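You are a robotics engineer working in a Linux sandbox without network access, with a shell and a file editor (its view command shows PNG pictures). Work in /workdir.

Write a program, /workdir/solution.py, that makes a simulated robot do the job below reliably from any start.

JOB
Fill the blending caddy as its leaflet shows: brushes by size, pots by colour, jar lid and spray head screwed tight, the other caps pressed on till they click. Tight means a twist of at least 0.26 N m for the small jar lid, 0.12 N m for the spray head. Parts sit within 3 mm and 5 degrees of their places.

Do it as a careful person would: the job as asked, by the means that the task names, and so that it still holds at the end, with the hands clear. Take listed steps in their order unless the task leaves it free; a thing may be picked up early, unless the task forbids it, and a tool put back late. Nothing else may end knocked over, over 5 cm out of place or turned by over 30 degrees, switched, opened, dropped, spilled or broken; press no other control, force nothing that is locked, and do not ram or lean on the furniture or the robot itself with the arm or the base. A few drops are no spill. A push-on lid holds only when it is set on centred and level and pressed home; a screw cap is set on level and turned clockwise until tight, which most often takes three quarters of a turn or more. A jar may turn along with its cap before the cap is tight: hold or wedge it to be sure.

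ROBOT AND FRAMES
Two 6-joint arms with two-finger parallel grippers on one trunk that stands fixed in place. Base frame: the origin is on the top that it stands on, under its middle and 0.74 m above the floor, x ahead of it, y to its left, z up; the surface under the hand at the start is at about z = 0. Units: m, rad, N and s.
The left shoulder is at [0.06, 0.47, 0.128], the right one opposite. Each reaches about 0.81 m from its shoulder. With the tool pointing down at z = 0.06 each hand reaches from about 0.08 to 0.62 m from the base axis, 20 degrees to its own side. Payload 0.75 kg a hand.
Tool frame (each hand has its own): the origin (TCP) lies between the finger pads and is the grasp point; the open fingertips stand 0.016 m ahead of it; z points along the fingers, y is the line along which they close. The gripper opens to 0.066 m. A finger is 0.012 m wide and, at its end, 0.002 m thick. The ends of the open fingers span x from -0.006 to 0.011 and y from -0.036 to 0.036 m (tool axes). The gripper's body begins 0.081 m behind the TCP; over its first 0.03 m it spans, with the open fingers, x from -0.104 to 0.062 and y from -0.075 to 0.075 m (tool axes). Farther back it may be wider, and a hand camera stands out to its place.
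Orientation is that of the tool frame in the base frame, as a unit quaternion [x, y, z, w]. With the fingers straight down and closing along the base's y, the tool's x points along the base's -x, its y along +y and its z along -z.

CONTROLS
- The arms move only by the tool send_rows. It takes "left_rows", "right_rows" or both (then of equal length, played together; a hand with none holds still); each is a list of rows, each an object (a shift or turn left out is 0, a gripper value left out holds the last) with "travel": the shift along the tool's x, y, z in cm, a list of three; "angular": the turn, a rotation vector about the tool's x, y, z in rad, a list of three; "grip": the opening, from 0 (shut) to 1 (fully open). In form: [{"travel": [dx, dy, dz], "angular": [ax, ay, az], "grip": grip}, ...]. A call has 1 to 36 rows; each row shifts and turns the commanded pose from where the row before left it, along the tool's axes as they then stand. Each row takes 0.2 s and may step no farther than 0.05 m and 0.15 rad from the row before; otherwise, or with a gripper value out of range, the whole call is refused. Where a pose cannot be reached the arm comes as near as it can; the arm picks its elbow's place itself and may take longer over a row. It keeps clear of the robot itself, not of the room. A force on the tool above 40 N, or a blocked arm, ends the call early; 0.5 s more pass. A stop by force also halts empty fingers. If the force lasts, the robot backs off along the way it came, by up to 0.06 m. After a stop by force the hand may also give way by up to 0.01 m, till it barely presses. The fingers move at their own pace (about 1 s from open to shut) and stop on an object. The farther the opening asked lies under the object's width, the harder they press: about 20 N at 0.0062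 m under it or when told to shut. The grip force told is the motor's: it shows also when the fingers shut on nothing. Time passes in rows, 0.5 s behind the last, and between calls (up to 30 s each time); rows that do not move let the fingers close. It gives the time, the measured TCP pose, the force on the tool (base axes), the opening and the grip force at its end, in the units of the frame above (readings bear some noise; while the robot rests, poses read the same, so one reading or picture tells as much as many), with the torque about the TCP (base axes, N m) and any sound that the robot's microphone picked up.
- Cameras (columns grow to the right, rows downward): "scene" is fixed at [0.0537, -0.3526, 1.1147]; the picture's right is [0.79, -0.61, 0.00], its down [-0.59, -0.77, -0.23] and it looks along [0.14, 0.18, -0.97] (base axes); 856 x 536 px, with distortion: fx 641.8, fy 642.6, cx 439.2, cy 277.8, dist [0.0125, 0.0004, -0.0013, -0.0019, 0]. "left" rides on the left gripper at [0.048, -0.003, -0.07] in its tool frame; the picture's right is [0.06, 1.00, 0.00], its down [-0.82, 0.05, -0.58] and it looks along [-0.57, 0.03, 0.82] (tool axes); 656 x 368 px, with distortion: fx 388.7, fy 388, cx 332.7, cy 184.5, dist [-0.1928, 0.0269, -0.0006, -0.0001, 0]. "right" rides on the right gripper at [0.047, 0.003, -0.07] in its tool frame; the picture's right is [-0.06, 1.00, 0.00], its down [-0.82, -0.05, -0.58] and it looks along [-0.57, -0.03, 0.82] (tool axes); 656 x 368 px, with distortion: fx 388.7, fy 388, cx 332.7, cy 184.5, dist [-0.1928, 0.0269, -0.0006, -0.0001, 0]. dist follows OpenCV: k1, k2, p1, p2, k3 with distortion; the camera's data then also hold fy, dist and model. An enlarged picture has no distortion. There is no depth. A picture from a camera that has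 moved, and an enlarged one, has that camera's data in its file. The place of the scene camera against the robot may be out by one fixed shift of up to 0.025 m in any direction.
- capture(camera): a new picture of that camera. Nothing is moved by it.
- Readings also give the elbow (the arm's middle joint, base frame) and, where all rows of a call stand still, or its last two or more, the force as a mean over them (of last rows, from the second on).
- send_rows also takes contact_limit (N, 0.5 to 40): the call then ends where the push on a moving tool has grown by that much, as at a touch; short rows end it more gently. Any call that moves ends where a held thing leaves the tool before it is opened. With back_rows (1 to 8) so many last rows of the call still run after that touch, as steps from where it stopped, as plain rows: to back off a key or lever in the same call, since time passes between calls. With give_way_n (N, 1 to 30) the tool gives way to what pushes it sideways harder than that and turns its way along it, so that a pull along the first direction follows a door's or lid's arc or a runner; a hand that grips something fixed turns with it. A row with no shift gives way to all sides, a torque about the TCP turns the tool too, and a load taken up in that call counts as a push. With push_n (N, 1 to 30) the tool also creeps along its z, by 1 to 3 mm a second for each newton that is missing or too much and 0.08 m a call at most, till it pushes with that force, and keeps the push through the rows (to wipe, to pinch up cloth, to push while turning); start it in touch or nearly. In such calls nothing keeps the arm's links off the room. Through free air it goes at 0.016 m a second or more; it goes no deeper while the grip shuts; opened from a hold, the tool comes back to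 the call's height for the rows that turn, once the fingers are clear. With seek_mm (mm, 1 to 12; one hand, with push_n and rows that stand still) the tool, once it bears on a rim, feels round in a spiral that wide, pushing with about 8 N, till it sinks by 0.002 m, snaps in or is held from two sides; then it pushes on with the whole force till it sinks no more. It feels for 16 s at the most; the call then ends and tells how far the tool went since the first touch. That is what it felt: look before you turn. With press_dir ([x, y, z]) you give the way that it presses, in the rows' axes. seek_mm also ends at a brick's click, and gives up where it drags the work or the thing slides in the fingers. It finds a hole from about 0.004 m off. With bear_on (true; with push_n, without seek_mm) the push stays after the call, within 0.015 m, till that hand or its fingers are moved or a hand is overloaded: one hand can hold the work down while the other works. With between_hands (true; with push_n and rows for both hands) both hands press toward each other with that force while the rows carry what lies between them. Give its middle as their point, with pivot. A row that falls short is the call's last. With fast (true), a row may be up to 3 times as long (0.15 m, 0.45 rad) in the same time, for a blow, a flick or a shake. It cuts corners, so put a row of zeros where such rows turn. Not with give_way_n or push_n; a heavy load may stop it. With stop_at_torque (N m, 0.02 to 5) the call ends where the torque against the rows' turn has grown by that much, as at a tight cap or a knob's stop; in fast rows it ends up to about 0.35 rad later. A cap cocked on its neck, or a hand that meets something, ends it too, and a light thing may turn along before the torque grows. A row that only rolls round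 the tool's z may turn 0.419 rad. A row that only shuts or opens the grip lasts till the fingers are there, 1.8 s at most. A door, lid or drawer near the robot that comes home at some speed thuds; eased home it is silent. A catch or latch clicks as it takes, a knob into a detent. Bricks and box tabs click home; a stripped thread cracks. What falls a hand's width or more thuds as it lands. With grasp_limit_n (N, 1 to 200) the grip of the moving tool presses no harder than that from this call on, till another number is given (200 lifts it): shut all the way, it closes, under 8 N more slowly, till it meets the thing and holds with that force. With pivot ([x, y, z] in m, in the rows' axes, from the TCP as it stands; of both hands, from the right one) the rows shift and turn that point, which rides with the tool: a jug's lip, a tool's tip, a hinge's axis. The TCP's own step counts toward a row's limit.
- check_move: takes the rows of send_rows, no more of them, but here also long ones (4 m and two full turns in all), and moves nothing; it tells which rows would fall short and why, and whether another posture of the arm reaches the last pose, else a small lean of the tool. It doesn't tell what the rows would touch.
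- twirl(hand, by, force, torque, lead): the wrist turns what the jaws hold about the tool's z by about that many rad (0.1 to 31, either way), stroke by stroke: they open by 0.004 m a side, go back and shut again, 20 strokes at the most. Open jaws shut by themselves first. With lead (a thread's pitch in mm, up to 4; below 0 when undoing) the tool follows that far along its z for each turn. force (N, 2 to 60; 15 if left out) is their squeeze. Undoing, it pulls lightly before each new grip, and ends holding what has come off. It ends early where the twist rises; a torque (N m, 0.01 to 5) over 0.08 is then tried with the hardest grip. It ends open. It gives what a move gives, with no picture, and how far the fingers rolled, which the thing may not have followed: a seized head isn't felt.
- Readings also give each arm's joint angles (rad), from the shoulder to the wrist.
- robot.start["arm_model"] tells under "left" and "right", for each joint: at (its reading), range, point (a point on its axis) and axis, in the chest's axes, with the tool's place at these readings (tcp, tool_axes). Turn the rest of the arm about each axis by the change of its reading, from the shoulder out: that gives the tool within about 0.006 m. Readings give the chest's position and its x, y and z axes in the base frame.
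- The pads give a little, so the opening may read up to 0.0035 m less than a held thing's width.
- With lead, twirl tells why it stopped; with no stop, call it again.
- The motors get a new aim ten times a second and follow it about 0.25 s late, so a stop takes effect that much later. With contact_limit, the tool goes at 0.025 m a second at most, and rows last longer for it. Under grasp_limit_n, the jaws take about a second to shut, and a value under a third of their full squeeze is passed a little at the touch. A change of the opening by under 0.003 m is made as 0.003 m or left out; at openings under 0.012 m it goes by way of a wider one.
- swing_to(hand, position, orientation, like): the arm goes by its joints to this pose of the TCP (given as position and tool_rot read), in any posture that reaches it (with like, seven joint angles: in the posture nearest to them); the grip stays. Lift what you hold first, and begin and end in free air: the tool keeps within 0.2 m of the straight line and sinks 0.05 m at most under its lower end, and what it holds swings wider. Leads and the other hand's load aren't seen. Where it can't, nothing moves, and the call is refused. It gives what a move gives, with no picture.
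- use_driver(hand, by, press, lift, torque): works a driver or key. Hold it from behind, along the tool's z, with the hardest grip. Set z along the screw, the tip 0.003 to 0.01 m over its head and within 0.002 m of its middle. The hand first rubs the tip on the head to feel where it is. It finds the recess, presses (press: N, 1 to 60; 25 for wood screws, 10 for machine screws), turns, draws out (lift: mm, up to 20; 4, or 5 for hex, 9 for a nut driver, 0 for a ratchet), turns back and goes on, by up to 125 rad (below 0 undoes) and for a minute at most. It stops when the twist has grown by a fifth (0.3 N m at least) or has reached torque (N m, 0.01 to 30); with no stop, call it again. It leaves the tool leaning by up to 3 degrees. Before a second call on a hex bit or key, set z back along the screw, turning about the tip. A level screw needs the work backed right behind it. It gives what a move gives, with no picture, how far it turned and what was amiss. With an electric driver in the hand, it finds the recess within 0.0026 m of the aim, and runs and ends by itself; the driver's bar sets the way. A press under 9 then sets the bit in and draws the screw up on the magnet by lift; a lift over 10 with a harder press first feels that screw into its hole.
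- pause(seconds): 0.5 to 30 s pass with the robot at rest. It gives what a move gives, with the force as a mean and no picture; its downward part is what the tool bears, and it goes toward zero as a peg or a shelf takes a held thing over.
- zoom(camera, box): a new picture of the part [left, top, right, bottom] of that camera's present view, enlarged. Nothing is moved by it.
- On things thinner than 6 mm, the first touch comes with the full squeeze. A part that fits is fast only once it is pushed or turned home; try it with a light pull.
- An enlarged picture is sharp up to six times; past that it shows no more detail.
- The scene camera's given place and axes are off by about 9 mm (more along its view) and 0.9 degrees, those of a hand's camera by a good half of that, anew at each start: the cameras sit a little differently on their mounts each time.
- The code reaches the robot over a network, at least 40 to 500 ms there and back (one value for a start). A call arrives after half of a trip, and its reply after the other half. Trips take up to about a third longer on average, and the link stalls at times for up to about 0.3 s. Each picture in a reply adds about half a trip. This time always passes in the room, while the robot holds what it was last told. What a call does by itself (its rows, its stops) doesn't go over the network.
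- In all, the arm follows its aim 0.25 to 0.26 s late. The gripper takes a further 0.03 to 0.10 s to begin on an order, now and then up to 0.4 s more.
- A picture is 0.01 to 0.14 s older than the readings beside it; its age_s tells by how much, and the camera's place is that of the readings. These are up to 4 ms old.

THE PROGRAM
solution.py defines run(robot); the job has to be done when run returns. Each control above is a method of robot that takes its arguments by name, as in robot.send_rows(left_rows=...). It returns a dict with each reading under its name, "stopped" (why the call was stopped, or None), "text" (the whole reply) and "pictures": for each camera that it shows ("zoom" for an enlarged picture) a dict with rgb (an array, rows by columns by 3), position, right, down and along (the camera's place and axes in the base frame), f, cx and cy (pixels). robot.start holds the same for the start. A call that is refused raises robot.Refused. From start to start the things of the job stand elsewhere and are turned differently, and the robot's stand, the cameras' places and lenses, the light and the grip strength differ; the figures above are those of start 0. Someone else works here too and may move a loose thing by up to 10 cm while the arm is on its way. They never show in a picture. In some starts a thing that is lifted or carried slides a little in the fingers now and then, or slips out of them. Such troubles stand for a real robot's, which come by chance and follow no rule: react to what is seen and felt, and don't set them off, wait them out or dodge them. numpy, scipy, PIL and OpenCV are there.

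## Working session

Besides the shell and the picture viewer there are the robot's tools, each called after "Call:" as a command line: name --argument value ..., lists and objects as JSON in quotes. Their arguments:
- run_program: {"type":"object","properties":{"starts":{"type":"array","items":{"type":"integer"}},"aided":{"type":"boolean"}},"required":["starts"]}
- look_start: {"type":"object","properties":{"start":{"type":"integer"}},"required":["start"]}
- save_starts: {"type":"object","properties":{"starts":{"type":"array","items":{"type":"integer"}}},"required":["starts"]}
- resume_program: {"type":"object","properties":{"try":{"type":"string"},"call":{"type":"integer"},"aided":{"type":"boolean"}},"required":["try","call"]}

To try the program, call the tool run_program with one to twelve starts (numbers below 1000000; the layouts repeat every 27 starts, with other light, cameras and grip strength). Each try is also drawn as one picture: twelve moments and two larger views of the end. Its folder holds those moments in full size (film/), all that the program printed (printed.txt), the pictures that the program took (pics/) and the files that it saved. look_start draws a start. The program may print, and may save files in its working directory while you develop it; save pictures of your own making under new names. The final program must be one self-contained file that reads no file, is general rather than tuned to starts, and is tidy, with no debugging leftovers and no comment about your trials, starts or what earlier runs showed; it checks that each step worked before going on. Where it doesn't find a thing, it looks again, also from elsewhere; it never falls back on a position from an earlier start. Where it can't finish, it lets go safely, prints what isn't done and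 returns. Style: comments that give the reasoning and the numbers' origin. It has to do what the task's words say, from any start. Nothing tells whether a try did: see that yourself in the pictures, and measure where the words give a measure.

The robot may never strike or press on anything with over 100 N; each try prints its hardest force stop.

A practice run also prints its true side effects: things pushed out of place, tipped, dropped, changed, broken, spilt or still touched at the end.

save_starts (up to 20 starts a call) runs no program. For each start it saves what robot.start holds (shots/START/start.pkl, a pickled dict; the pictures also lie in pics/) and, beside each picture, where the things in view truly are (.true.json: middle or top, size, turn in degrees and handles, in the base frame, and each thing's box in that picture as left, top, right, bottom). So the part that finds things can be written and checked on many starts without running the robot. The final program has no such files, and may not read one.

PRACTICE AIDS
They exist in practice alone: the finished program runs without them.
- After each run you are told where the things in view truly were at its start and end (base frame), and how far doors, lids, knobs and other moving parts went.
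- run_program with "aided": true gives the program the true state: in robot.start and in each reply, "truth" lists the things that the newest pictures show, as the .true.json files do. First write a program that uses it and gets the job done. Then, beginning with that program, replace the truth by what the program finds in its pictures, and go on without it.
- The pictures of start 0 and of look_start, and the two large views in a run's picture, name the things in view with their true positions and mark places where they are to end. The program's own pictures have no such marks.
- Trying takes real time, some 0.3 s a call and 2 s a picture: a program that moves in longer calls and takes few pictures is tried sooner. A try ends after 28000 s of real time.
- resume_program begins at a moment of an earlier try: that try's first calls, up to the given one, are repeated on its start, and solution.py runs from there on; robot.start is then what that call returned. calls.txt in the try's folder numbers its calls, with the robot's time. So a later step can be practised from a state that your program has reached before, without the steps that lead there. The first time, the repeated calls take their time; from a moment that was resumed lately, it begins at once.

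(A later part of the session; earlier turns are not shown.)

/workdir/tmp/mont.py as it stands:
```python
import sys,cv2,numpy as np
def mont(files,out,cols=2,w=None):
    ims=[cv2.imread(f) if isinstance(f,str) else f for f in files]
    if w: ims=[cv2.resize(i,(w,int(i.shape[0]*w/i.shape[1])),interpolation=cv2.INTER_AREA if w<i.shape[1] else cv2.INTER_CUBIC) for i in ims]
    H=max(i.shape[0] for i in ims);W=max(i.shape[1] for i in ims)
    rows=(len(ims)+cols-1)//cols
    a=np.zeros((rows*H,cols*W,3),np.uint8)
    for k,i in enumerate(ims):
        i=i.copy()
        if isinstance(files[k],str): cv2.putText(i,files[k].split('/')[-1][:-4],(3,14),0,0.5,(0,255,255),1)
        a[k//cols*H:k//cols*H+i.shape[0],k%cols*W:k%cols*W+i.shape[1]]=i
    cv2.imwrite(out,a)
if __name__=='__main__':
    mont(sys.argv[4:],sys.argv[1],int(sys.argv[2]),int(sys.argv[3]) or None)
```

Call:
run_program --starts '[0,1,2,3]' --aided true

```text
start 0: the program ran to its end; ended at 556 s after 250 calls; force stops 0; side effects: none; picture: runs/046_start0/film.png
truly, at the start (base frame, m): blending caddy middle [0.295, -0.17, 0.045], turned -90.0 degrees; white paint pot middle [0.265, 0.032, 0.022], turned -83.0 degrees; teal paint pot middle [0.208, 0.104, 0.022], turned -146.0 degrees; blue paint pot middle [0.17, 0.043, 0.022], turned -89.0 degrees; purple paint pot middle [0.282, 0.102, 0.022], turned -91.0 degrees; small mist bottle middle [0.459, 0.052, 0.037], turned -173.0 degrees; small retarder jar middle [0.407, 0.203, 0.031], turned -96.0 degrees; rinse cup middle [0.477, -0.259, 0.033], turned -83.0 degrees; brush bridge middle [0.345, -0.355, 0.005], turned 0.0 degrees; white blending brush middle [0.343, -0.514, 0.018], turned 88.0 degrees; green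 blending brush middle [0.348, -0.411, 0.019], turned 88.0 degrees; blue blending brush middle [0.341, -0.621, 0.02], turned 88.0 degrees; red blending brush middle [0.351, -0.465, 0.021], turned 88.0 degrees; black blending brush middle [0.349, -0.569, 0.021], turned 88.0 degrees; white pot lid middle [0.309, 0.18, 0.006], turned -82.0 degrees; teal pot lid middle [0.357, 0.02, 0.006], turned -90.0 degrees
truly, at the end (base frame, m): blending caddy middle [0.295, -0.17, 0.045], turned -90.0 degrees; white paint pot middle [0.265, 0.032, 0.022], turned -83.0 degrees; teal paint pot middle [0.208, 0.104, 0.022], turned -146.0 degrees; blue paint pot middle [0.17, 0.043, 0.022], turned -89.0 degrees; purple paint pot middle [0.282, 0.102, 0.022], turned -91.0 degrees; small mist bottle middle [0.459, 0.052, 0.037], turned -173.0 degrees; small retarder jar middle [0.407, 0.203, 0.031], turned -96.0 degrees; rinse cup middle [0.514, -0.305, 0.026], turned -179.0 degrees; brush bridge middle [0.369, -0.17, 0.079], turned -90.0 degrees; white blending brush middle [0.343, -0.514, 0.018], turned 88.0 degrees; green blending brush middle [0.348, -0.411, 0.019], turned 88.0 degrees; blue blending brush middle [0.341, -0.621, 0.02], turned 88.0 degrees; red blending brush middle [0.351, -0.465, 0.021], turned 88.0 degrees; black blending brush middle [0.478, -0.213, 0.009], turned -9.0 degrees; white pot lid middle [0.309, 0.18, 0.006], turned -82.0 degrees; teal pot lid middle [0.357, 0.02, 0.006], turned -90.0 degrees
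[c250 p63 sim 556 real 575 wait 518] cpu 55 black brushx2
c231 Trouble: the black brush is not seen in its seat.
c249 Trouble: neither hand can get at the black brush.
c249 Trouble: neither hand can get at the black brush.
c249 Trouble: neither hand can get at the black brush.
c249 Trouble: neither hand can get at the black brush.
c249 Trouble: neither hand can get at the black brush.
c249 Giving up: 6 attempts with the black brush have failed.
c250 Not done: black brush, red brush, blue brush, green brush, white brush, cup, jar, bottle, jar lid, spray head, overcap, purple pot, blue pot, teal pot, white pot, purple lid, blue lid, teal lid, white lid.

start 1: the program ran to its end; ended at 1784 s after 1142 calls; force stops 0; side effects: none; picture: runs/046_start1/film.png
truly, at the start (base frame, m): blending caddy middle [0.295, -0.17, 0.045], turned -90.0 degrees; white paint pot middle [0.274, 0.019, 0.022], turned -104.0 degrees; teal paint pot middle [0.152, 0.087, 0.022], turned 11.0 degrees; blue paint pot middle [0.047, -0.141, 0.022], turned -145.0 degrees; purple paint pot middle [0.232, 0.094, 0.022], turned -112.0 degrees; small mist bottle middle [0.568, 0.124, 0.037], turned -173.0 degrees; small retarder jar middle [0.35, 0.189, 0.031], turned -89.0 degrees; rinse cup middle [0.557, -0.008, 0.033], turned -86.0 degrees; brush bridge middle [0.345, -0.355, 0.005], turned 0.0 degrees; white blending brush middle [0.32, -0.521, 0.018], turned 101.0 degrees; green blending brush middle [0.301, -0.419, 0.019], turned 101.0 degrees; blue blending brush middle [0.343, -0.625, 0.02], turned 101.0 degrees; red blending brush middle [0.316, -0.47, 0.021], turned 101.0 degrees; black blending brush middle [0.338, -0.572, 0.021], turned 101.0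 degrees; white pot lid middle [0.273, 0.184, 0.006], turned -84.0 degrees; teal pot lid middle [0.376, 0.028, 0.006], turned -95.0 degrees
truly, at the end (base frame, m): blending caddy middle [0.295, -0.17, 0.045], turned -90.0 degrees; white paint pot middle [0.23, -0.071, 0.034], turned -165.0 degrees; teal paint pot middle [0.23, -0.138, 0.034], turned -80.0 degrees; blue paint pot middle [0.229, -0.203, 0.034], turned 170.0 degrees; purple paint pot middle [0.23, -0.268, 0.034], turned 174.0 degrees; small mist bottle middle [0.297, -0.08, 0.049], turned -58.0 degrees; small retarder jar middle [0.297, -0.17, 0.043], turned 100.0 degrees; rinse cup middle [0.297, -0.26, 0.045], turned 81.0 degrees; brush bridge middle [0.37, -0.169, 0.079], turned -90.0 degrees; white blending brush middle [0.371, -0.075, 0.116], turned 90.0 degrees; green blending brush middle [0.369, -0.113, 0.117], turned 90.0 degrees; blue blending brush middle [0.368, -0.155, 0.119], turned 91.0 degrees; red blending brush middle [0.369, -0.206, 0.122], turned 90.0 degrees; black blending brush middle [0.367, -0.26, 0.124], turned 90.0 degrees; white pot lid middle [0.23, -0.071, 0.053], turned 140.0 degrees; teal pot lid middle [0.23, -0.138, 0.053], turned -61.0 degrees
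[c1142 p143 sim 1784 real 1646 wait 1552] cpu 88 white brushx2 seek:jar T0.45 seek:closed jar T0.22 seek:overcap
c691 Trouble: the spray head is not where it was.
c1066 Trouble: the teal lid is not where it was.
c1142 The caddy is filled.

start 2: the program ran to its end; ended at 1058 s after 653 calls; force stops 0; side effects: none; picture: runs/046_start2/film.png
truly, at the start (base frame, m): blending caddy middle [0.295, -0.12, 0.045], turned -90.0 degrees; white paint pot middle [0.278, 0.084, 0.022], turned -91.0 degrees; teal paint pot middle [0.107, 0.133, 0.022], turned -99.0 degrees; blue paint pot middle [0.193, 0.101, 0.022], turned 59.0 degrees; purple paint pot middle [0.284, 0.147, 0.022], turned -96.0 degrees; small mist bottle middle [0.516, 0.252, 0.037], turned 174.0 degrees; small retarder jar middle [0.425, 0.217, 0.031], turned -115.0 degrees; rinse cup middle [0.096, -0.084, 0.033], turned -145.0 degrees; brush bridge middle [0.328, -0.305, 0.005], turned -1.0 degrees; white blending brush middle [0.367, -0.462, 0.018], turned 93.0 degrees; green blending brush middle [0.364, -0.36, 0.019], turned 93.0 degrees; blue blending brush middle [0.376, -0.569, 0.02], turned 93.0 degrees; red blending brush middle [0.371, -0.412, 0.021], turned 93.0 degrees; black blending brush middle [0.379, -0.516, 0.021], turned 93.0 degrees; white pot lid middle [0.333, 0.248, 0.006], turned -109.0 degrees; teal pot lid middle [0.376, 0.068, 0.006], turned -98.0 degrees
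truly, at the end (base frame, m): blending caddy middle [0.295, -0.12, 0.045], turned -90.0 degrees; white paint pot middle [0.278, 0.084, 0.022], turned -91.0 degrees; teal paint pot middle [0.107, 0.133, 0.022], turned -99.0 degrees; blue paint pot middle [0.193, 0.101, 0.022], turned 59.0 degrees; purple paint pot middle [0.284, 0.147, 0.022], turned -96.0 degrees; small mist bottle middle [0.297, -0.03, 0.049], turned 84.0 degrees; small retarder jar middle [0.297, -0.12, 0.043], turned 147.0 degrees; rinse cup middle [0.298, -0.211, 0.045], turned 170.0 degrees; brush bridge middle [0.37, -0.121, 0.079], turned -90.0 degrees; white blending brush middle [0.369, -0.026, 0.116], turned 94.0 degrees; green blending brush middle [0.371, -0.063, 0.117], turned 82.0 degrees; blue blending brush middle [0.369, -0.106, 0.119], turned 91.0 degrees; red blending brush middle [0.37, -0.154, 0.122], turned 93.0 degrees; black blending brush middle [0.367, -0.211, 0.124], turned 90.0 degrees; white pot lid middle [0.333, 0.248, 0.006], turned -109.0 degrees; teal pot lid middle [0.376, 0.068, 0.006], turned -98.0 degrees
[c653 p87 sim 1058 real 1102 wait 1023] cpu 73 seek:jar seek:jar lid seek:jar lid seek:jar lid jar lidx3 T0.39 seek:closed jar
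c597 Trouble: the fingers closed to 0 mm on the spray head.
c607 Trouble: the fingers closed to 0 mm on the spray head.
c619 Trouble: the fingers closed to 0 mm on the spray head.
c629 Trouble: the fingers closed to 0 mm on the spray head.
c639 Trouble: the fingers closed to 0 mm on the spray head.
c649 Trouble: the fingers closed to 0 mm on the spray head.
c649 Giving up: 6 attempts with the spray head have failed.
c653 Not done: spray head, overcap, purple pot, blue pot, teal pot, white pot, purple lid, blue lid, teal lid, white lid.

start 3: the program ran to its end; ended at 1828 s after 1119 calls; force stops 0; side effects: none; picture: runs/046_start3/film.png
truly, at the start (base frame, m): blending caddy middle [0.256, -0.122, 0.045], turned -94.0 degrees; white paint pot middle [0.191, 0.068, 0.022], turned -170.0 degrees; teal paint pot middle [0.157, 0.129, 0.022], turned 7.0 degrees; blue paint pot middle [0.051, -0.102, 0.022], turned -154.0 degrees; purple paint pot middle [0.134, 0.069, 0.022], turned -87.0 degrees; small mist bottle middle [0.55, 0.081, 0.037], turned -28.0 degrees; small retarder jar middle [0.385, 0.235, 0.031], turned 24.0 degrees; rinse cup middle [0.521, -0.058, 0.033], turned -119.0 degrees; brush bridge middle [0.259, -0.313, 0.005], turned 0.0 degrees; white blending brush middle [0.32, -0.469, 0.018], turned 89.0 degrees; green blending brush middle [0.324, -0.366, 0.019], turned 89.0 degrees; blue blending brush middle [0.32, -0.576, 0.02], turned 89.0 degrees; red blending brush middle [0.327, -0.419, 0.021], turned 89.0 degrees; black blending brush middle [0.327, -0.523, 0.021], turned 89.0 degrees; white pot lid middle [0.214, 0.229, 0.006], turned -88.0 degrees; teal pot lid middle [0.36, 0.076, 0.006], turned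 -94.0 degrees
truly, at the end (base frame, m): blending caddy middle [0.256, -0.121, 0.045], turned -94.0 degrees; white paint pot middle [0.198, -0.019, 0.034], turned 115.0 degrees; teal paint pot middle [0.193, -0.083, 0.034], turned -108.0 degrees; blue paint pot middle [0.189, -0.151, 0.034], turned -158.0 degrees; purple paint pot middle [0.185, -0.216, 0.034], turned -165.0 degrees; small mist bottle middle [0.265, -0.032, 0.049], turned 173.0 degrees; small retarder jar middle [0.259, -0.121, 0.043], turned -112.0 degrees; rinse cup middle [0.253, -0.212, 0.045], turned 177.0 degrees; brush bridge middle [0.33, -0.127, 0.079], turned -94.0 degrees; white blending brush middle [0.338, -0.032, 0.116], turned 89.0 degrees; green blending brush middle [0.332, -0.072, 0.117], turned 86.0 degrees; blue blending brush middle [0.331, -0.111, 0.119], turned 87.0 degrees; red blending brush middle [0.328, -0.16, 0.122], turned 87.0 degrees; black blending brush middle [0.325, -0.215, 0.124], turned 86.0 degrees; white pot lid middle [0.198, -0.019, 0.053], turned 134.0 degrees; teal pot lid middle [0.193, -0.083, 0.053], turned -51.0 degrees
[c1119 p120 sim 1828 real 1746 wait 1663] cpu 80 seek:jar lid T0.37 seek:closed jar seek:spray head seek:spray head seek:spray head spray headx3 T0.47 seek:teal pot teal potx2 seek:purple lid seek:teal lid
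c1119 The caddy is filled.
```

```bash
cd /workdir/runs/046_start0; cat log.txt | cut -c1-200; grep -E '^c(1[89][0-9]|2[0-3][0-9]) ' raw.txt | cut -c1-170 | tail -52; ls *.jpg
```

```text
c93 t266 prepared [] -0.6775000000000027
c93 t266  take spray head right lean -80 head -90 w 27.4 gap 7.0 at (368.8 -127.2 43.6)
c96 t280   sight 165/204 merit 0.68 moved (0.1 0.2 -0.5) turned (-0.1 0.4 -0.1)
c101 t288   held w 26.0 off (-0.3 -0.0 -0.2) ease 1.0
c104 t296   in hand 115/161 slip (-0.0 -0.4 -0.2) (-0.5 0.4 0.6) w 26.0
c114 t310   descend touch 2 -> -1.1 side (-0.2 -0.4) BLOCKED
c116 t313  take overcap right lean -80 head -90 w 21.5 gap 7.0 at (460.7 -179.1 11.0)
c118 t322   sight 90/109 merit 0.45 moved (0.3 1.1 1.7) turned (-0.8 -0.4 1.4)
c123 t330   held w 19.1 off (0.3 -0.0 -1.2) ease 1.0
c126 t340   in hand 66/69 slip (0.0 -0.1 0.1) (-1.2 0.4 0.7) w 19.1
c135 t353   descend touch 2 -> 0.3 side (0.1 -0.2) BLOCKED
c137 t356 == bridge
c137 t356  take bridge right lean -15 head -90 w 34.0 gap 7.0 at (345.0 -353.1 -0.6)
c139 t362   sight 153/170 merit 0.52 moved (-0.3 -0.4 0.5) turned (0.0 0.0 0.1)
c144 t370   held w 33.2 off (-0.8 -0.0 -0.9) ease 0.9
c146 t378  insert bridge ease 1.0
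c147 t378   in hand 93/99 slip (-0.3 0.3 -0.1) (1.3 0.5 -0.5) w 33.2
c147 t378   caddy 64/66 seat moved (-0.0 0.2 0.2)
c163 t398   descend touch 16 -> -0.1 side (0.4 0.0)
c166 t401   seated 159/171 merit 0.60 off (-0.3 0.6 0.5) (-0.2 -0.5 -0.1)
c166 t401 == black brush
c166 t401  take black brush right lean -55 head 180 w 17.4 gap 7.0 at (235.4 -562.8 23.9)
c169 t412   sight 95/118 merit 0.43 moved (-12.6 1.2 -3.1) turned (0.1 0.7 -0.1)
c175 t421   held w 16.3 off (-0.0 0.0 0.6) ease 0.4
c178 t434  insert black brush ease 1.0
c179 t434   in hand 58/85 slip (1.4 2.7 0.2) (3.0 -0.3 -3.0) w 16.3
c179 t434   caddy 27/28 seat moved (-0.6 0.2 -0.0)
c190 t449   descend touch 76 -> 62.6 side (0.0 -0.3)
c199 t461   descend touch 18 -> 16.3 side (-2.3 -1.2) BLOCKED
c201 t464   in hand 53/91 slip (-2.7 7.2 -0.3) (0.8 0.7 10.2) w 16.3
c201 t464   caddy 39/42 seat moved (-0.4 -0.4 -0.1)
c212 t478   descend touch 76 -> 63.6 side (-0.2 0.8)
c228 t498   descend touch 18 -> -5.0 side (-0.4 0.6)
c230 t502     ['heard: thud']
c231 t502   seated 21/61 merit 0.10 off (0.1 -1.7 -0.2) (0.9 0.3 -0.1)
c231 t502 !!! Trouble: the black brush is not seen in its seat.
c231 t502 search black brush
c249 t547  found {'black brush': '(128.9 158.9 2.3)'}
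c249 t547 == black brush
c249 t547 !!! Trouble: neither hand can get at the black brush.
c249 t547 == black brush
c249 t547 !!! Trouble: neither hand can get at the black brush.
c249 t547 == black brush
c249 t547 !!! Trouble: neither hand can get at the black brush.
c249 t547 == black brush
c249 t547 !!! Trouble: neither hand can get at the black brush.
c249 t547 == black brush
c249 t547 !!! Trouble: neither hand can get at the black brush.
c249 t547 !!! Giving up: 6 attempts with the black brush have failed.
c250 t556 !!! Not done: black brush, red brush, blue brush, green brush, white brush, cup, jar, bottle, jar lid, spray head, overcap, purple pot, blue pot, teal pot, white pot, purple lid, blue lid, t
c182 t439.3 r send_poses at (359.7 -258.8 204.6) miss (0.0 -0.7 -0.5) F [1.1, -0.5, 1.9] M [0.1, 0.06, 0.09] w 16.3 20.4 
c183 t440.5 r send_poses at (359.8 -258.6 202.4) miss (0.1 -0.5 -0.7) F [0.1, 0.0, 4.4] M [-0.08, 0.12, -0.07] w 16.3 20.4 
c184 t441.8 r send_poses at (359.8 -258.1 199.9) miss (0.1 -0.0 -1.1) F [3.3, 5.3, 1.8] M [-0.08, 0.08, -0.06] w 16.3 20.6 
c185 t443.1 r send_poses at (359.7 -257.9 199.1) miss (0.0 0.2 -0.0) F [1.2, 1.6, 1.5] M [0.07, 0.02, -0.12] w 16.3 19.9 
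c186 t444.2 r send_poses at (359.4 -258.3 197.3) miss (-0.3 -0.2 0.2) F [0.6, 0.4, 3.5] M [-0.12, 0.07, -0.02] w 16.3 19.8 
c187 t445.4 r send_poses at (359.4 -258.5 195.3) miss (-0.2 -0.4 0.2) F [-0.6, 1.4, 4.1] M [-0.09, 0.09, -0.08] w 16.3 20.8 
c188 t446.6 r send_poses at (359.8 -258.0 193.1) miss (0.1 0.1 0.0) F [0.7, 1.5, 3.2] M [-0.03, 0.06, -0.08] w 16.3 19.7 
c189 t447.8 r send_poses at (359.3 -258.3 190.6) miss (-0.4 -0.2 -0.4) F [0.9, 0.3, 3.5] M [-0.08, 0.08, -0.07] w 16.3 19.9 
c190 t449.0 r send_poses at (359.7 -258.4 187.6) miss (0.0 -0.3 -1.4) F [0.0, -1.0, 0.4] M [0.06, 0.05, 0.1] w 16.3 20.0 
c191 t451.0 r send_poses at (367.2 -255.9 167.4) miss (7.6 2.2 16.7) F [2.4, 0.5, 15.8] M [-0.09, -0.07, -0.16] w 16.7 20.2 
c192 t452.3 r send_poses at (363.7 -257.8 156.9) miss (4.0 0.3 8.2) F [4.1, -1.4, 15.0] M [-0.04, -0.15, 0.12] w 16.5 20.4 
c193 t453.6 r send_poses at (361.8 -257.3 151.7) miss (2.2 0.8 5.1) F [3.1, 0.1, 14.2] M [-0.08, -0.2, -0.03] w 16.5 19.3 
c194 t454.9 r send_poses at (360.7 -257.7 147.1) miss (1.0 0.4 2.5) F [3.1, -0.1, 16.0] M [-0.06, -0.04, -0.14] w 16.7 20.1 
c195 t456.1 r send_poses at (358.8 -257.2 143.9) miss (-0.9 0.9 1.2) F [1.9, 0.6, 13.3] M [-0.04, -0.16, 0.09] w 16.7 19.7 
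c196 t457.3 r send_poses at (360.1 -257.0 142.3) miss (0.5 1.1 1.6) F [2.2, 3.0, 15.6] M [-0.02, -0.02, -0.1] w 16.3 20.0 
c197 t458.4 r send_poses at (360.5 -257.1 142.0) miss (0.9 1.0 3.3) F [3.3, 1.4, 16.6] M [0.02, 0.0, -0.11] w 16.3 20.1 
c198 t459.7 r send_poses at (360.6 -257.2 141.4) miss (1.0 0.9 4.7) F [1.7, 1.4, 19.1] M [-0.09, -0.04, -0.1] w 16.3 20.1 
c199 t460.9 r send_poses at (357.3 -259.3 141.7) miss (-2.3 -1.2 0.3) F [3.6, 1.9, 5.2] M [0.14, -0.16, 0.11] w 16.3 19.7 
c200 t463.5 r send_poses at (356.3 -257.0 226.5) miss (-3.4 1.1 -5.5) F [0.6, 0.9, -5.3] M [0.08, -0.04, 0.02] w 16.3 19.8 
c202 t466.5 r send_poses at (351.1 -257.5 216.0) miss (-1.6 1.1 -0.8) F [1.3, 3.2, -3.5] M [-0.06, -0.03, -0.13] w 16.3 20.1 
c203 t467.6 r send_poses at (352.4 -258.4 213.2) miss (-0.3 0.3 -1.6) F [-1.4, -1.0, 1.4] M [0.02, 0.08, 0.01] w 16.3 19.8 
c204 t468.9 r send_poses at (352.3 -259.2 212.0) miss (-0.4 -0.5 -0.8) F [2.7, 3.7, 2.6] M [-0.09, 0.01, 0.02] w 16.3 20.1 
c205 t470.0 r send_poses at (352.6 -259.4 210.3) miss (-0.2 -0.7 -0.5) F [2.3, 0.7, 3.7] M [-0.05, 0.14, -0.06] w 16.3 20.1 
c206 t471.2 r send_poses at (352.9 -258.5 207.0) miss (0.2 0.2 -1.8) F [1.5, -0.6, 3.3] M [-0.08, 0.08, -0.07] w 16.3 19.9 
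c207 t472.4 r send_poses at (352.6 -258.4 206.5) miss (-0.1 0.3 -0.3) F [1.4, 1.7, -0.5] M [0.07, -0.1, 0.03] w 16.3 20.4 
c208 t473.6 r send_poses at (352.0 -258.7 203.0) miss (-0.8 -0.1 -1.9) F [0.9, 2.4, 3.8] M [-0.05, 0.12, -0.05] w 16.3 19.5 
c209 t474.8 r send_poses at (353.1 -259.5 201.1) miss (0.4 -0.9 -1.7) F [-2.4, -5.1, -1.0] M [0.06, 0.08, 0.08] w 16.3 19.8 
c210 t476.0 r send_poses at (352.8 -258.9 199.2) miss (0.1 -0.3 -1.7) F [4.2, 7.2, 1.9] M [-0.12, 0.08, -0.1] w 16.3 20.1 
c211 t477.2 r send_poses at (352.9 -259.0 198.0) miss (0.2 -0.3 -0.9) F [2.6, 4.5, 2.8] M [-0.12, 0.11, -0.1] w 16.3 19.9 
c212 t478.3 r send_poses at (352.5 -257.8 196.4) miss (-0.2 0.8 -0.4) F [0.4, -0.1, 3.4] M [-0.05, -0.03, -0.1] w 16.3 20.2 
c213 t480.4 r send_poses at (352.7 -259.2 157.4) miss (-0.0 -0.5 -1.0) F [0.5, 0.2, 3.6] M [-0.08, 0.08, -0.04] w 16.3 20.0 
c214 t481.5 r send_poses at (351.6 -257.4 155.4) miss (-1.1 1.2 -1.1) F [-2.6, -1.5, 0.8] M [-0.04, -0.05, -0.1] w 16.3 20.1 
c215 t482.7 r send_poses at (352.8 -259.1 153.6) miss (0.0 -0.4 -0.9) F [-0.5, 0.8, 3.9] M [-0.09, 0.05, -0.05] w 16.3 20.1 
c216 t483.9 r send_poses at (352.9 -259.9 151.6) miss (0.2 -1.3 -0.9) F [-1.0, -3.0, 3.1] M [-0.04, 0.05, -0.05] w 16.3 19.5 
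c217 t485.0 r send_poses at (353.2 -258.2 150.9) miss (0.5 0.5 0.5) F [0.8, -0.1, 3.9] M [-0.1, 0.07, -0.05] w 16.3 19.4 
c218 t486.3 r send_poses at (352.5 -257.6 148.8) miss (-0.3 1.1 0.4) F [-1.4, 1.3, 2.4] M [-0.05, -0.07, -0.11] w 16.3 19.8 
c219 t487.6 r send_poses at (353.0 -258.5 145.5) miss (0.3 0.2 -0.9) F [0.8, 0.6, 3.6] M [-0.08, 0.07, -0.06] w 16.3 20.0 
c220 t488.8 r send_poses at (352.6 -258.9 144.3) miss (-0.1 -0.2 -0.2) F [-0.7, 0.1, 3.8] M [-0.15, 0.01, -0.02] w 16.3 19.9 
c221 t490.0 r send_poses at (353.0 -258.8 141.9) miss (0.3 -0.2 -0.5) F [0.3, 0.4, 3.8] M [-0.08, 0.08, -0.07] w 16.3 19.8 
c222 t491.2 r send_poses at (353.0 -259.0 140.0) miss (0.2 -0.3 -0.5) F [1.5, -0.3, 4.2] M [-0.09, 0.06, -0.05] w 16.3 19.9 
c223 t492.4 r send_poses at (352.7 -259.0 137.9) miss (-0.0 -0.4 -0.5) F [0.2, 1.3, 4.0] M [-0.09, 0.08, -0.08] w 16.3 20.0 
c224 t493.6 r send_poses at (353.3 -258.8 136.2) miss (0.5 -0.2 -0.2) F [0.5, 0.7, 4.2] M [-0.08, 0.1, -0.07] w 16.3 19.9 
c225 t494.8 r send_poses at (352.8 -257.4 133.6) miss (0.1 1.2 -0.8) F [-0.8, 0.5, 3.2] M [-0.14, -0.04, 0.01] w 16.3 19.5 
c226 t496.1 r send_poses at (352.4 -259.0 132.3) miss (-0.3 -0.3 -0.1) F [1.9, 2.5, 2.1] M [-0.01, 0.06, 0.02] w 16.3 19.9 
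c227 t497.2 r send_poses at (352.7 -258.6 130.4) miss (-0.1 0.0 -0.0) F [-2.5, -0.9, 3.9] M [-0.1, 0.08, -0.09] w 16.3 19.8 
c228 t498.4 r send_poses at (352.3 -258.0 127.8) miss (-0.4 0.6 -0.6) F [-0.8, 1.6, 3.7] M [-0.05, 0.05, -0.04] w 16.3 20.0 
c229 t499.8 r grip at (352.5 -258.1 127.1) miss (-0.2 0.5 -1.4) F [-0.3, 1.2, 1.8] M [-0.1, -0.07, -0.05] w 31.2 0.0 
c230 t501.8 r send_poses at (313.5 -259.6 166.0) miss (-0.1 -0.0 0.1) F [1.5, 0.5, -4.1] M [0.06, 0.03, -0.03] w 31.2 0.1 heard: thud
c232 t505.1 r send_poses at (264.8 -207.5 230.1) miss (-0.6 -1.2 -2.2) F [-0.3, -6.6, -2.3] M [-0.02, 0.14, 0.08] w 66.0 0.1 
c234 t508.2 r send_poses at (386.2 -179.6 254.5) miss (-0.5 -2.0 -0.8) F [-5.9, -7.7, -4.9] M [0.01, -0.12, -0.07] w 66.0 0.0 
c236 t511.4 r send_poses at (455.9 -307.2 239.2) miss (0.7 -0.6 -1.0) F [8.1, 4.9, 4.3] M [-0.07, 0.09, -0.06] w 66.0 0.1 
c238 t520.4 r send_poses at (248.7 -252.4 251.2) miss (-0.4 -0.9 -0.5) F [7.1, 6.3, 3.6] M [-0.01, 0.1, -0.07] w 66.0 0.1 
c0096_part.jpg
c0104_held.jpg
c0118_part.jpg
c0126_held.jpg
c0139_part.jpg
c0147_held.jpg
c0166_seated.jpg
c0169_part.jpg
c0179_held.jpg
c0201_held.jpg
c0231_seated.jpg
```

```bash
cd /workdir/runs/046_start0; python3 ../../tmp/mont.py ../../tmp/a.jpg 2 656 c0169_part.jpg c0179_held.jpg c0201_held.jpg c0231_seated.jpg
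```

```text
(no output)
```

View /workdir/tmp/a.jpg

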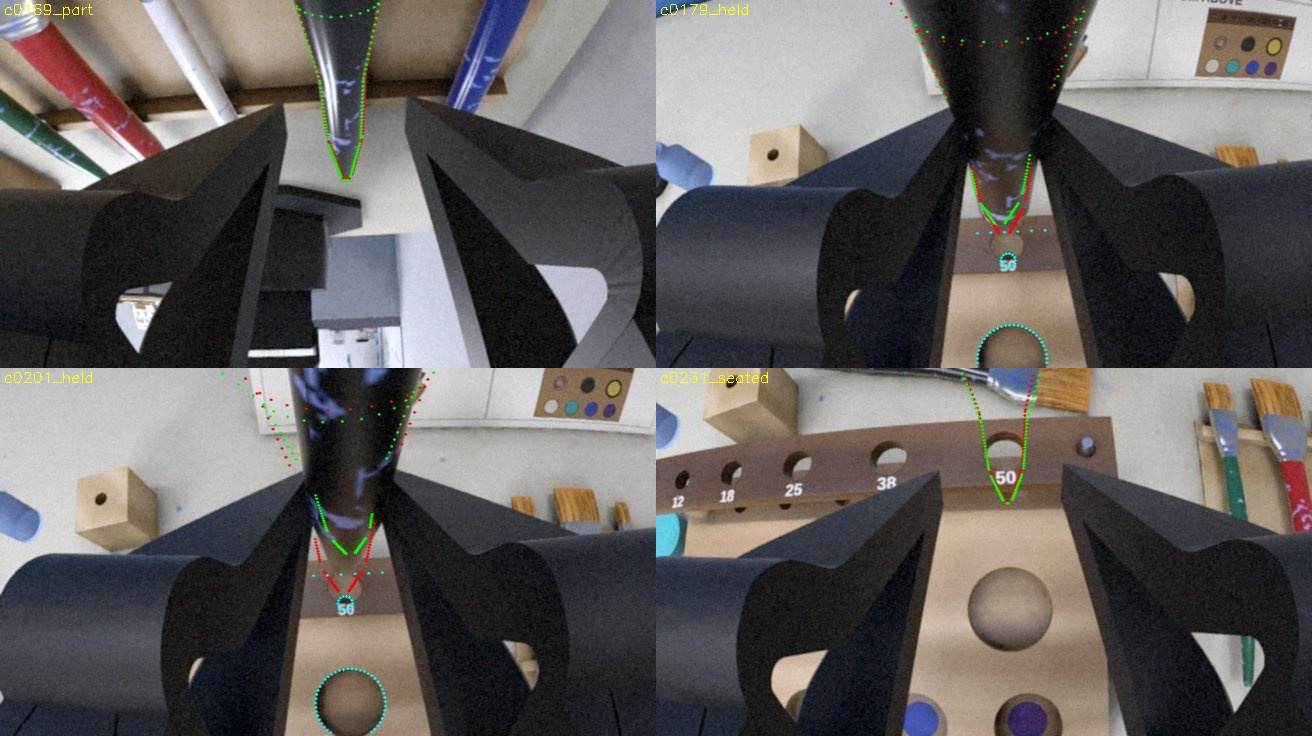

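```bash
cd /workdir/runs; cut -c1-150 046_start1/log.txt | sed 's/ t[0-9]* / /; s/   */ /g' | grep -v '^c[0-9]* ==' | grep -v 'insert' | awk '{printf "%s%s", ($2=="take"||$2=="!!!"?"\n":" |"), ($2=="take"||$2=="!!!"?$0:substr($0,index($0,$2)))}' | sed 's/descend touch/d/g; s/turned ([^)]*)//g; s/merit /m/g; s/in hand/ih/g; s/seat moved//g; s/side ([^)]*)//g'
```

```text
 |prepared [] -0.6750000000000027
c94 take spray head right lean -120 head -120 w 3.7 gap 7.0 at (428.3 -101.8 16.9) |sight 37/54 m0.34 moved (0.4 0.3 -0.2)  |held w 2.6 off (0.5 0.0 0.0) ease 1.0 |ih 19/33 slip (0.2 3.1 -0.2) (-8.8 -0.1 8.3) w 2.6 |d 2 -> -2.7 
c117 take overcap right lean -80 head -90 w 21.5 gap 7.0 at (471.9 -181.9 10.9) |sight 85/110 m0.54 moved (-0.5 -0.7 1.6)  |held w 19.2 off (0.2 -0.0 -0.1) ease 1.0 |ih 61/69 slip (-0.1 -0.1 -0.4) (-0.3 0.5 0.7) w 19.0 |d 2 -> 0.2  BLOCKED
c138 take bridge right lean -15 head -90 w 34.0 gap 7.0 at (347.0 -352.3 -0.3) |sight 138/156 m0.51 moved (-0.1 -0.5 0.1)  |held w 33.2 off (-1.3 -0.0 0.2) ease 1.0 |ih 79/88 slip (-0.1 -0.7 -0.5) (0.2 0.3 0.6) w 33.2 |caddy 52/55  (0.1 0.3 0.1) |d 16 -> -1.1  |seated 145/151 m0.57 off (-0.3 0.3 0.6) (0.2 -0.5 -0.1)
c168 take black brush right lean -75 head 180 w 17.4 gap 7.0 at (232.0 -592.7 24.4) |sight 86/94 m0.54 moved (-0.2 -0.0 0.2)  |held w 18.0 off (0.3 -0.0 -0.3) ease 1.0 |ih 78/84 slip (-0.0 0.2 0.1) (-1.0 0.5 -1.2) w 18.0 |caddy 0/0  (0.0 0.0 0.0) |d 76 -> 64.7  |d 18 -> -1.3  |seated 62/79 m0.29 off (0.1 -0.8 -0.4) (-0.7 -0.3 -0.1)
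c210 take red brush right lean -75 head 160 w 15.6 gap 7.0 at (210.8 -490.5 23.9) |sight 79/93 m0.49 moved (-0.0 -0.6 -0.2)  |held w 15.5 off (0.1 0.0 -1.4) ease 0.6 |ih 77/81 slip (0.1 -0.2 0.2) (-0.7 0.5 -0.0) w 15.5 |caddy 0/0  (0.0 0.0 0.0) |d 76 -> 64.8  |d 18 -> -1.2  |seated 56/72 m0.38 off (-0.7 -1.3 -0.4) (-0.6 -0.1 -0.1)
c251 take blue brush right lean 55 head -20 w 13.6 gap 7.0 at (243.1 -644.4 22.1) |sight 93/116 m0.54 moved (-1.7 0.7 -2.0)  |held w 12.9 off (0.0 0.0 -0.6) ease 1.0 |ih 35/43 slip (0.5 2.4 -0.3) (0.6 0.5 0.8) w 12.9 |caddy 0/0  (0.0 0.0 0.0) |d 76 -> 64.8  |d 18 -> -2.1  |seated 87/118 m0.56 off (-1.8 0.5 -2.2) (0.6 0.4 -1.1)
c293 take green brush right lean -75 head -170 w 11.8 gap 7.0 at (199.2 -438.4 22.0) |sight 91/96 m0.54 moved (-1.9 -0.7 -1.6)  |held w 10.9 off (0.3 0.0 -0.5) ease 0.5 |ih 70/74 slip (-0.0 -0.6 -0.1) (0.0 0.3 0.2) w 10.9 |caddy 0/0  (0.0 0.0 0.0) |d 76 -> 62.9  |d 18 -> -2.7  |seated 54/69 m0.35 off (1.6 -1.2 -0.8) (-1.4 -0.8 0.0)
c336 take white brush right lean -55 head 150 w 10.2 gap 7.0 at (220.1 -539.4 20.9) |sight 93/96 m0.61 moved (0.9 -0.6 -0.7)  |held w 9.0 off (-1.1 -0.0 -2.1) ease 0.7 |ih 44/58 slip (0.1 -0.8 -0.1) (-0.9 0.6 0.6) w 9.0 |caddy 2/3  (0.0 -0.3 -0.0) |d 76 -> 62.9  |d 18 -> 13.1  BLOCKED |ih 49/59 slip (-0.1 -0.6 0.1) (-1.0 -0.1 1.9) w 9.0 |caddy 2/3  (-0.0 -0.0 -0.0) |d 76 -> 61.1  |d 18 -> -2.8  |seated 56/68 m0.43 off (0.9 1.4 0.2) (0.2 -0.2 -0.0)
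c401 take cup left lean -40 head -150 w 54.5 gap 7.0 at (556.6 -3.5 1.4) |sight 168/212 m0.40 moved (-0.8 -0.2 -2.4)  |held w 53.2 off (-2.5 0.0 -0.5) ease 0.8 |ih 99/133 slip (-0.8 0.1 -0.4) (0.5 0.3 1.3) w 53.2 |d 2 -> -0.1  BLOCKED
c423 take cup right lean -10 head -30 w 54.5 gap 7.0 at (130.0 0.0 0.0) |sight 88/113 m0.39 moved (2.2 0.9 -0.2)  |held w 52.9 off (0.1 -0.0 -0.8) ease 1.0 |ih 111/119 slip (0.0 0.1 -0.0) (-0.7 0.4 0.6) w 52.9 |caddy 42/46  (-0.4 -0.2 0.0) |d 15 -> -1.1  |seated 100/119 m0.42 off (0.6 -0.7 -0.7) (-0.6 0.4 -0.0)
c454 take jar left lean -40 head -0 w 48.0 gap 7.0 at (347.5 191.8 -0.3) |sight 107/218 m0.34 moved (0.7 0.2 -0.3)  |held w 44.9 off (-1.9 -0.0 -0.0) ease 1.0 |ih 66/104 slip (0.5 -0.1 0.2) (1.9 0.2 -1.6) w 44.9 |caddy 71/73  (-0.0 -0.1 0.4) |d 15 -> 12.6  BLOCKED |seek (1.8 -1.6 -10.5) the left tool went since the first touch: [-0.0017, 0.0019, -0.0059] | stopped in row 2 (left hand): it sank and bea |d 1 -> 2.2  |seated 132/225 m0.35 off (-0.1 -0.1 -0.5) (-0.6 -1.1 0.0)
c483 take bottle left lean -30 head -90 w 36.0 gap 7.0 at (566.5 128.5 -0.9) |sight 161/203 m0.40 moved (0.2 -0.4 0.6)  |held w 34.7 off (-1.7 0.0 0.8) ease 1.0 |ih 98/119 slip (-0.3 -0.4 -0.1) (0.7 0.2 -0.8) w 34.7 |caddy 105/110  (0.0 -0.2 -0.1) |d 15 -> 1.0  |seated 164/207 m0.40 off (0.6 -0.3 0.7) (0.1 -0.3 -0.0)
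c513 take jar lid left lean -20 head -105 w 47.2 gap 7.0 at (478.9 43.8 -1.4) |sight 74/74 m0.61 moved (0.5 -0.6 2.1)  |held w 47.3 off (-1.2 0.0 -1.1) ease 1.0 |ih 78/78 slip (-0.2 2.8 -0.0) (0.1 0.1 -0.1) w 47.3 |d 2 -> 3.6  BLOCKED
c533 take jar lid right lean -30 head 45 w 47.2 gap 7.0 at (130.0 0.0 0.0) |sight 82/92 m0.32 moved (-0.7 -0.1 -0.3)  |held w 47.6 off (0.1 0.0 1.1) ease 1.0 |ih 57/57 slip (-0.4 0.0 -0.1) (0.3 0.5 -0.8) w 47.6 |caddy 105/112  (0.1 0.2 -0.2) |d 10 -> 2.1  |run down: sunk 1.3 to (0.1 -0.9 1.4) |ih 47/55 slip (-0.5 -3.6 -0.2) (-0.7 -0.2 0.0) w 46.9 |hanging 13/61 standing 0/0 |foot 99/240 moved (3.0 0.8 -0.6) |foot 99/242 moved (0.3 -1.5 0.8) |foot 107/243 moved (-3.3 -2.9 0.7) |twist f0.09 f0.11 f0.10 0.23 0.14 0.20 0.18 0.17 0.21 0.17 0.17 0.17 0.20 0.19 0.15 0.21 0.19 0.20 0.16 0.10 / / f0.07 f0.07 f0.10 0.12 0 |ih 56/56 slip (-0.2 3.5 -0.1) (-0.5 0.1 -0.7) w 46.9 |caddy 109/115  (0.2 -0.1 -0.2) |d 15 -> 7.6  BLOCKED |seek (-4.5 -0.0 -7.8) the right tool went since the first touch: [-0.0049, -0.0004, -0.0079] | stopped in row 2 (right hand): it sank and |d 0 -> -1.1  |seated 142/179 m0.41 off (-0.9 1.1 -0.8) (1.8 0.8 0.0)
c670 take spray head right lean -80 head -90 w 27.4 gap 7.0 at (120.0 -240.0 17.8) |sight 120/169 m0.62 moved (4.3 3.6 -0.4)  |held w 25.8 off (-0.3 0.0 -0.5) ease 1.0 |ih 109/149 slip (-0.1 1.6 -0.6) (-0.2 0.4 0.4) w 25.8 |d 2 -> 4.9  BLOCKED
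c689 take spray head right lean 80 head 75 w 27.4 gap 7.0 at (380.0 -460.0 17.8)
c691 !!! Trouble: the spray head is not where it was. |search spray head |found {'spray head': '(16.6 35.5 -0.4)'}
c711 take spray head right lean -60 head -90 w 27.4 gap 7.0 at (396.6 -424.5 17.4) |sight 144/186 m0.67 moved (-0.3 -0.0 -0.5)  |held w 26.0 off (0.3 -0.0 -1.4) ease 1.0 |ih 101/146 slip (-0.3 0.2 -0.4) (-1.2 0.4 0.5) w 26.0 |caddy 15/18  (-0.1 0.1 0.0) |d 66 -> 60.5  |d 18 -> 3.9  |run down: sunk 3.4 to (-0.4 -0.7 1.8) |ih 125/165 slip (-0.0 0.3 -0.0) (-0.5 0.0 0.2) w 25.8 |hanging 71/119 standing 78/159 |foot 109/135 moved (1.7 -1.0 3.5) |foot 107/144 moved (0.5 0.6 2.4) |foot 107/145 moved (-0.3 -0.5 3.9) |twist f0.03 f0.16 f0.05 0.03 0.09 0.09 0.10 0.06 0.19 0.08 0.07 0.13 0.18 0.08 0.05 0.07 0.18 0.12 0.12 / / f0.10 f0.09 f0.14 -0.08 0.04  |ih 131/163 slip (-0.4 0.4 -0.4) (-0.9 -0.0 -0.8) w 25.8 |caddy 23/23  (-0.2 0.0 0.1) |d 15 -> -0.8  |seated 136/212 m0.49 off (0.2 -0.4 -0.2) (0.2 -0.1 0.0)
c855 take overcap right lean -60 head -90 w 21.5 gap 7.0 at (114.0 -80.0 11.0) |sight 99/109 m0.60 moved (-0.2 -7.4 -0.5)  |held w 19.4 off (-0.2 0.0 -0.8) ease 1.0 |ih 43/57 slip (-0.3 -0.3 -0.6) (-1.8 0.5 0.1) w 19.4 |caddy 0/1  (-0.2 0.3 -0.0) |d 27 -> 22.6  |d 12 -> 9.9  BLOCKED |press (clicked before False) -> False at (-0.3 -2.4 3.2) |['heard: snap'] |seek (1.6 3.6 -4.1) the right tool went since the first touch: [-0.0006, -0.0007, -0.0012] | heard: snap | stopped in row 2 (right hand): |d -1 -> -0.9  |press (clicked before True) -> True at (-0.2 -0.3 -0.8) |seated 103/109 m0.54 off (-0.6 -2.3 0.8) (0.7 0.2 0.0)
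c894 take purple pot right lean -20 head -45 w 38.0 gap 7.0 at (230.8 94.6 1.4) |sight 70/86 m0.32 moved (-0.2 0.3 -1.2)  |held w 36.9 off (-2.4 0.0 0.5) ease 1.0 |ih 68/77 slip (0.3 0.4 -0.0) (0.0 0.4 0.2) w 36.9 |caddy 12/14  (-0.0 0.1 0.0) |d 15 -> -0.2  |seated 71/91 m0.33 off (-0.6 0.1 0.6) (0.0 -0.1 0.0)
c923 take blue pot right lean 0 head -165 w 38.0 gap 7.0 at (48.1 -141.0 -1.1) |sight 156/191 m0.39 moved (-0.4 0.2 1.0)  |held w 36.7 off (0.2 0.0 -0.2) ease 1.0 |ih 139/162 slip (-0.0 0.4 0.0) (-0.0 0.4 -0.1) w 36.7 |caddy 29/35  (-0.3 0.5 0.2) |d 15 -> -0.3  |seated 172/192 m0.55 off (-0.3 -0.0 0.2) (-0.3 -0.0 -0.0)
c952 take teal pot right lean -20 head -30 w 38.0 gap 7.0 at (150.3 88.0 0.4) |sight 77/95 m0.32 moved (0.3 -0.1 -0.2)  |held w 36.7 off (-0.5 -0.0 0.2) ease 1.0 |ih 64/75 slip (0.2 0.6 0.0) (-0.8 0.5 0.1) w 36.7 |caddy 14/17  (-0.3 0.1 0.1) |d 15 -> 0.5  |seated 69/95 m0.34 off (-0.3 -0.3 0.9) (0.1 0.0 0.0)
c980 take white pot right lean -10 head -75 w 38.0 gap 7.0 at (273.4 20.6 0.9) |sight 49/95 m0.32 moved (-0.1 -0.3 -0.4)  |held w 36.6 off (1.6 -0.0 -1.5) ease 1.0 |ih 118/158 slip (0.3 0.1 0.1) (-0.3 0.4 0.7) w 36.6 |caddy 18/20  (-0.6 0.1 0.1) |d 15 -> -0.1  |seated 52/103 m0.33 off (-0.7 -0.3 0.6) (0.1 -0.1 0.0)
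c1009 take purple lid right lean -30 head -45 w 43.0 gap 7.0 at (415.8 119.7 -0.3) |sight 81/86 m0.67 moved (0.4 0.4 -1.6)  |held w 42.5 off (-0.9 0.0 0.3) ease 0.3 |ih 50/50 slip (-0.2 -0.4 -0.1) (-0.7 0.4 -2.2) w 42.5 |caddy 7/13  (-0.2 0.1 0.0) |['heard: snap'] |d 10 -> -0.2  |press (clicked before True) -> True at (-0.6 0.5 -0.2) |seated 83/88 m0.61 off (-0.5 0.5 -1.2) (0.4 0.1 -0.0)
c1036 take blue lid right lean 10 head 150 w 43.0 gap 7.0 at (57.2 92.6 0.7) |sight 72/75 m0.48 moved (0.5 -0.1 -0.9)  |held w 42.5 off (0.4 -0.0 -0.6) ease 1.0 |ih 74/81 slip (0.2 -0.7 0.0) (0.1 0.5 0.5) w 42.5 |caddy 7/10  (-0.2 0.1 -0.0) |['heard: snap'] |d 10 -> -0.6  |press (clicked before True) -> True at (-0.3 -0.6 -0.2) |seated 71/71 m0.48 off (0.1 -0.7 -0.1) (0.1 -0.5 0.0)
c1063 take teal lid left lean -30 head -120 w 43.0 gap 7.0 at (375.9 30.3 -0.2)
c1066 !!! Trouble: the teal lid is not where it was. |search teal lid |found {'teal lid': '(71.2 -52.3 -0.1)'}
c1085 take teal lid left lean 30 head -0 w 43.0 gap 7.0 at (447.1 -22.0 -0.3) |sight 104/109 m0.76 moved (0.5 -0.2 -0.4)  |held w 42.0 off (1.3 -0.0 -0.6) ease 1.0 |ih 60/77 slip (-0.6 -0.6 0.2) (-1.5 0.0 -0.4) w 42.0 |caddy 25/59  (0.7 -0.8 -0.1) |d 10 -> 10.1  BLOCKED |['heard: snap'] |press (clicked before False) -> True at (0.2 -0.0 0.8) |seated 98/109 m0.54 off (0.6 1.2 0.7) (-0.4 -0.8 0.0)
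c1111 take white lid left lean -20 head -0 w 43.0 gap 7.0 at (270.9 186.3 0.2) |sight 67/67 m0.87 moved (0.5 -0.3 -0.9)  |held w 42.2 off (-0.4 -0.0 -0.0) ease 1.0 |ih 62/70 slip (-0.6 2.1 -0.1) (0.2 0.3 -1.3) w 42.2 |caddy 11/16  (-0.6 -0.1 0.0) |d 10 -> 1.2  |['heard: snap'] |press (clicked before False) -> True at (0.5 0.2 1.4) |seated 67/67 m0.89 off (-0.6 0.2 0.1) (-0.0 -0.0 -0.0)
c1142 !!! The caddy is filled.
```

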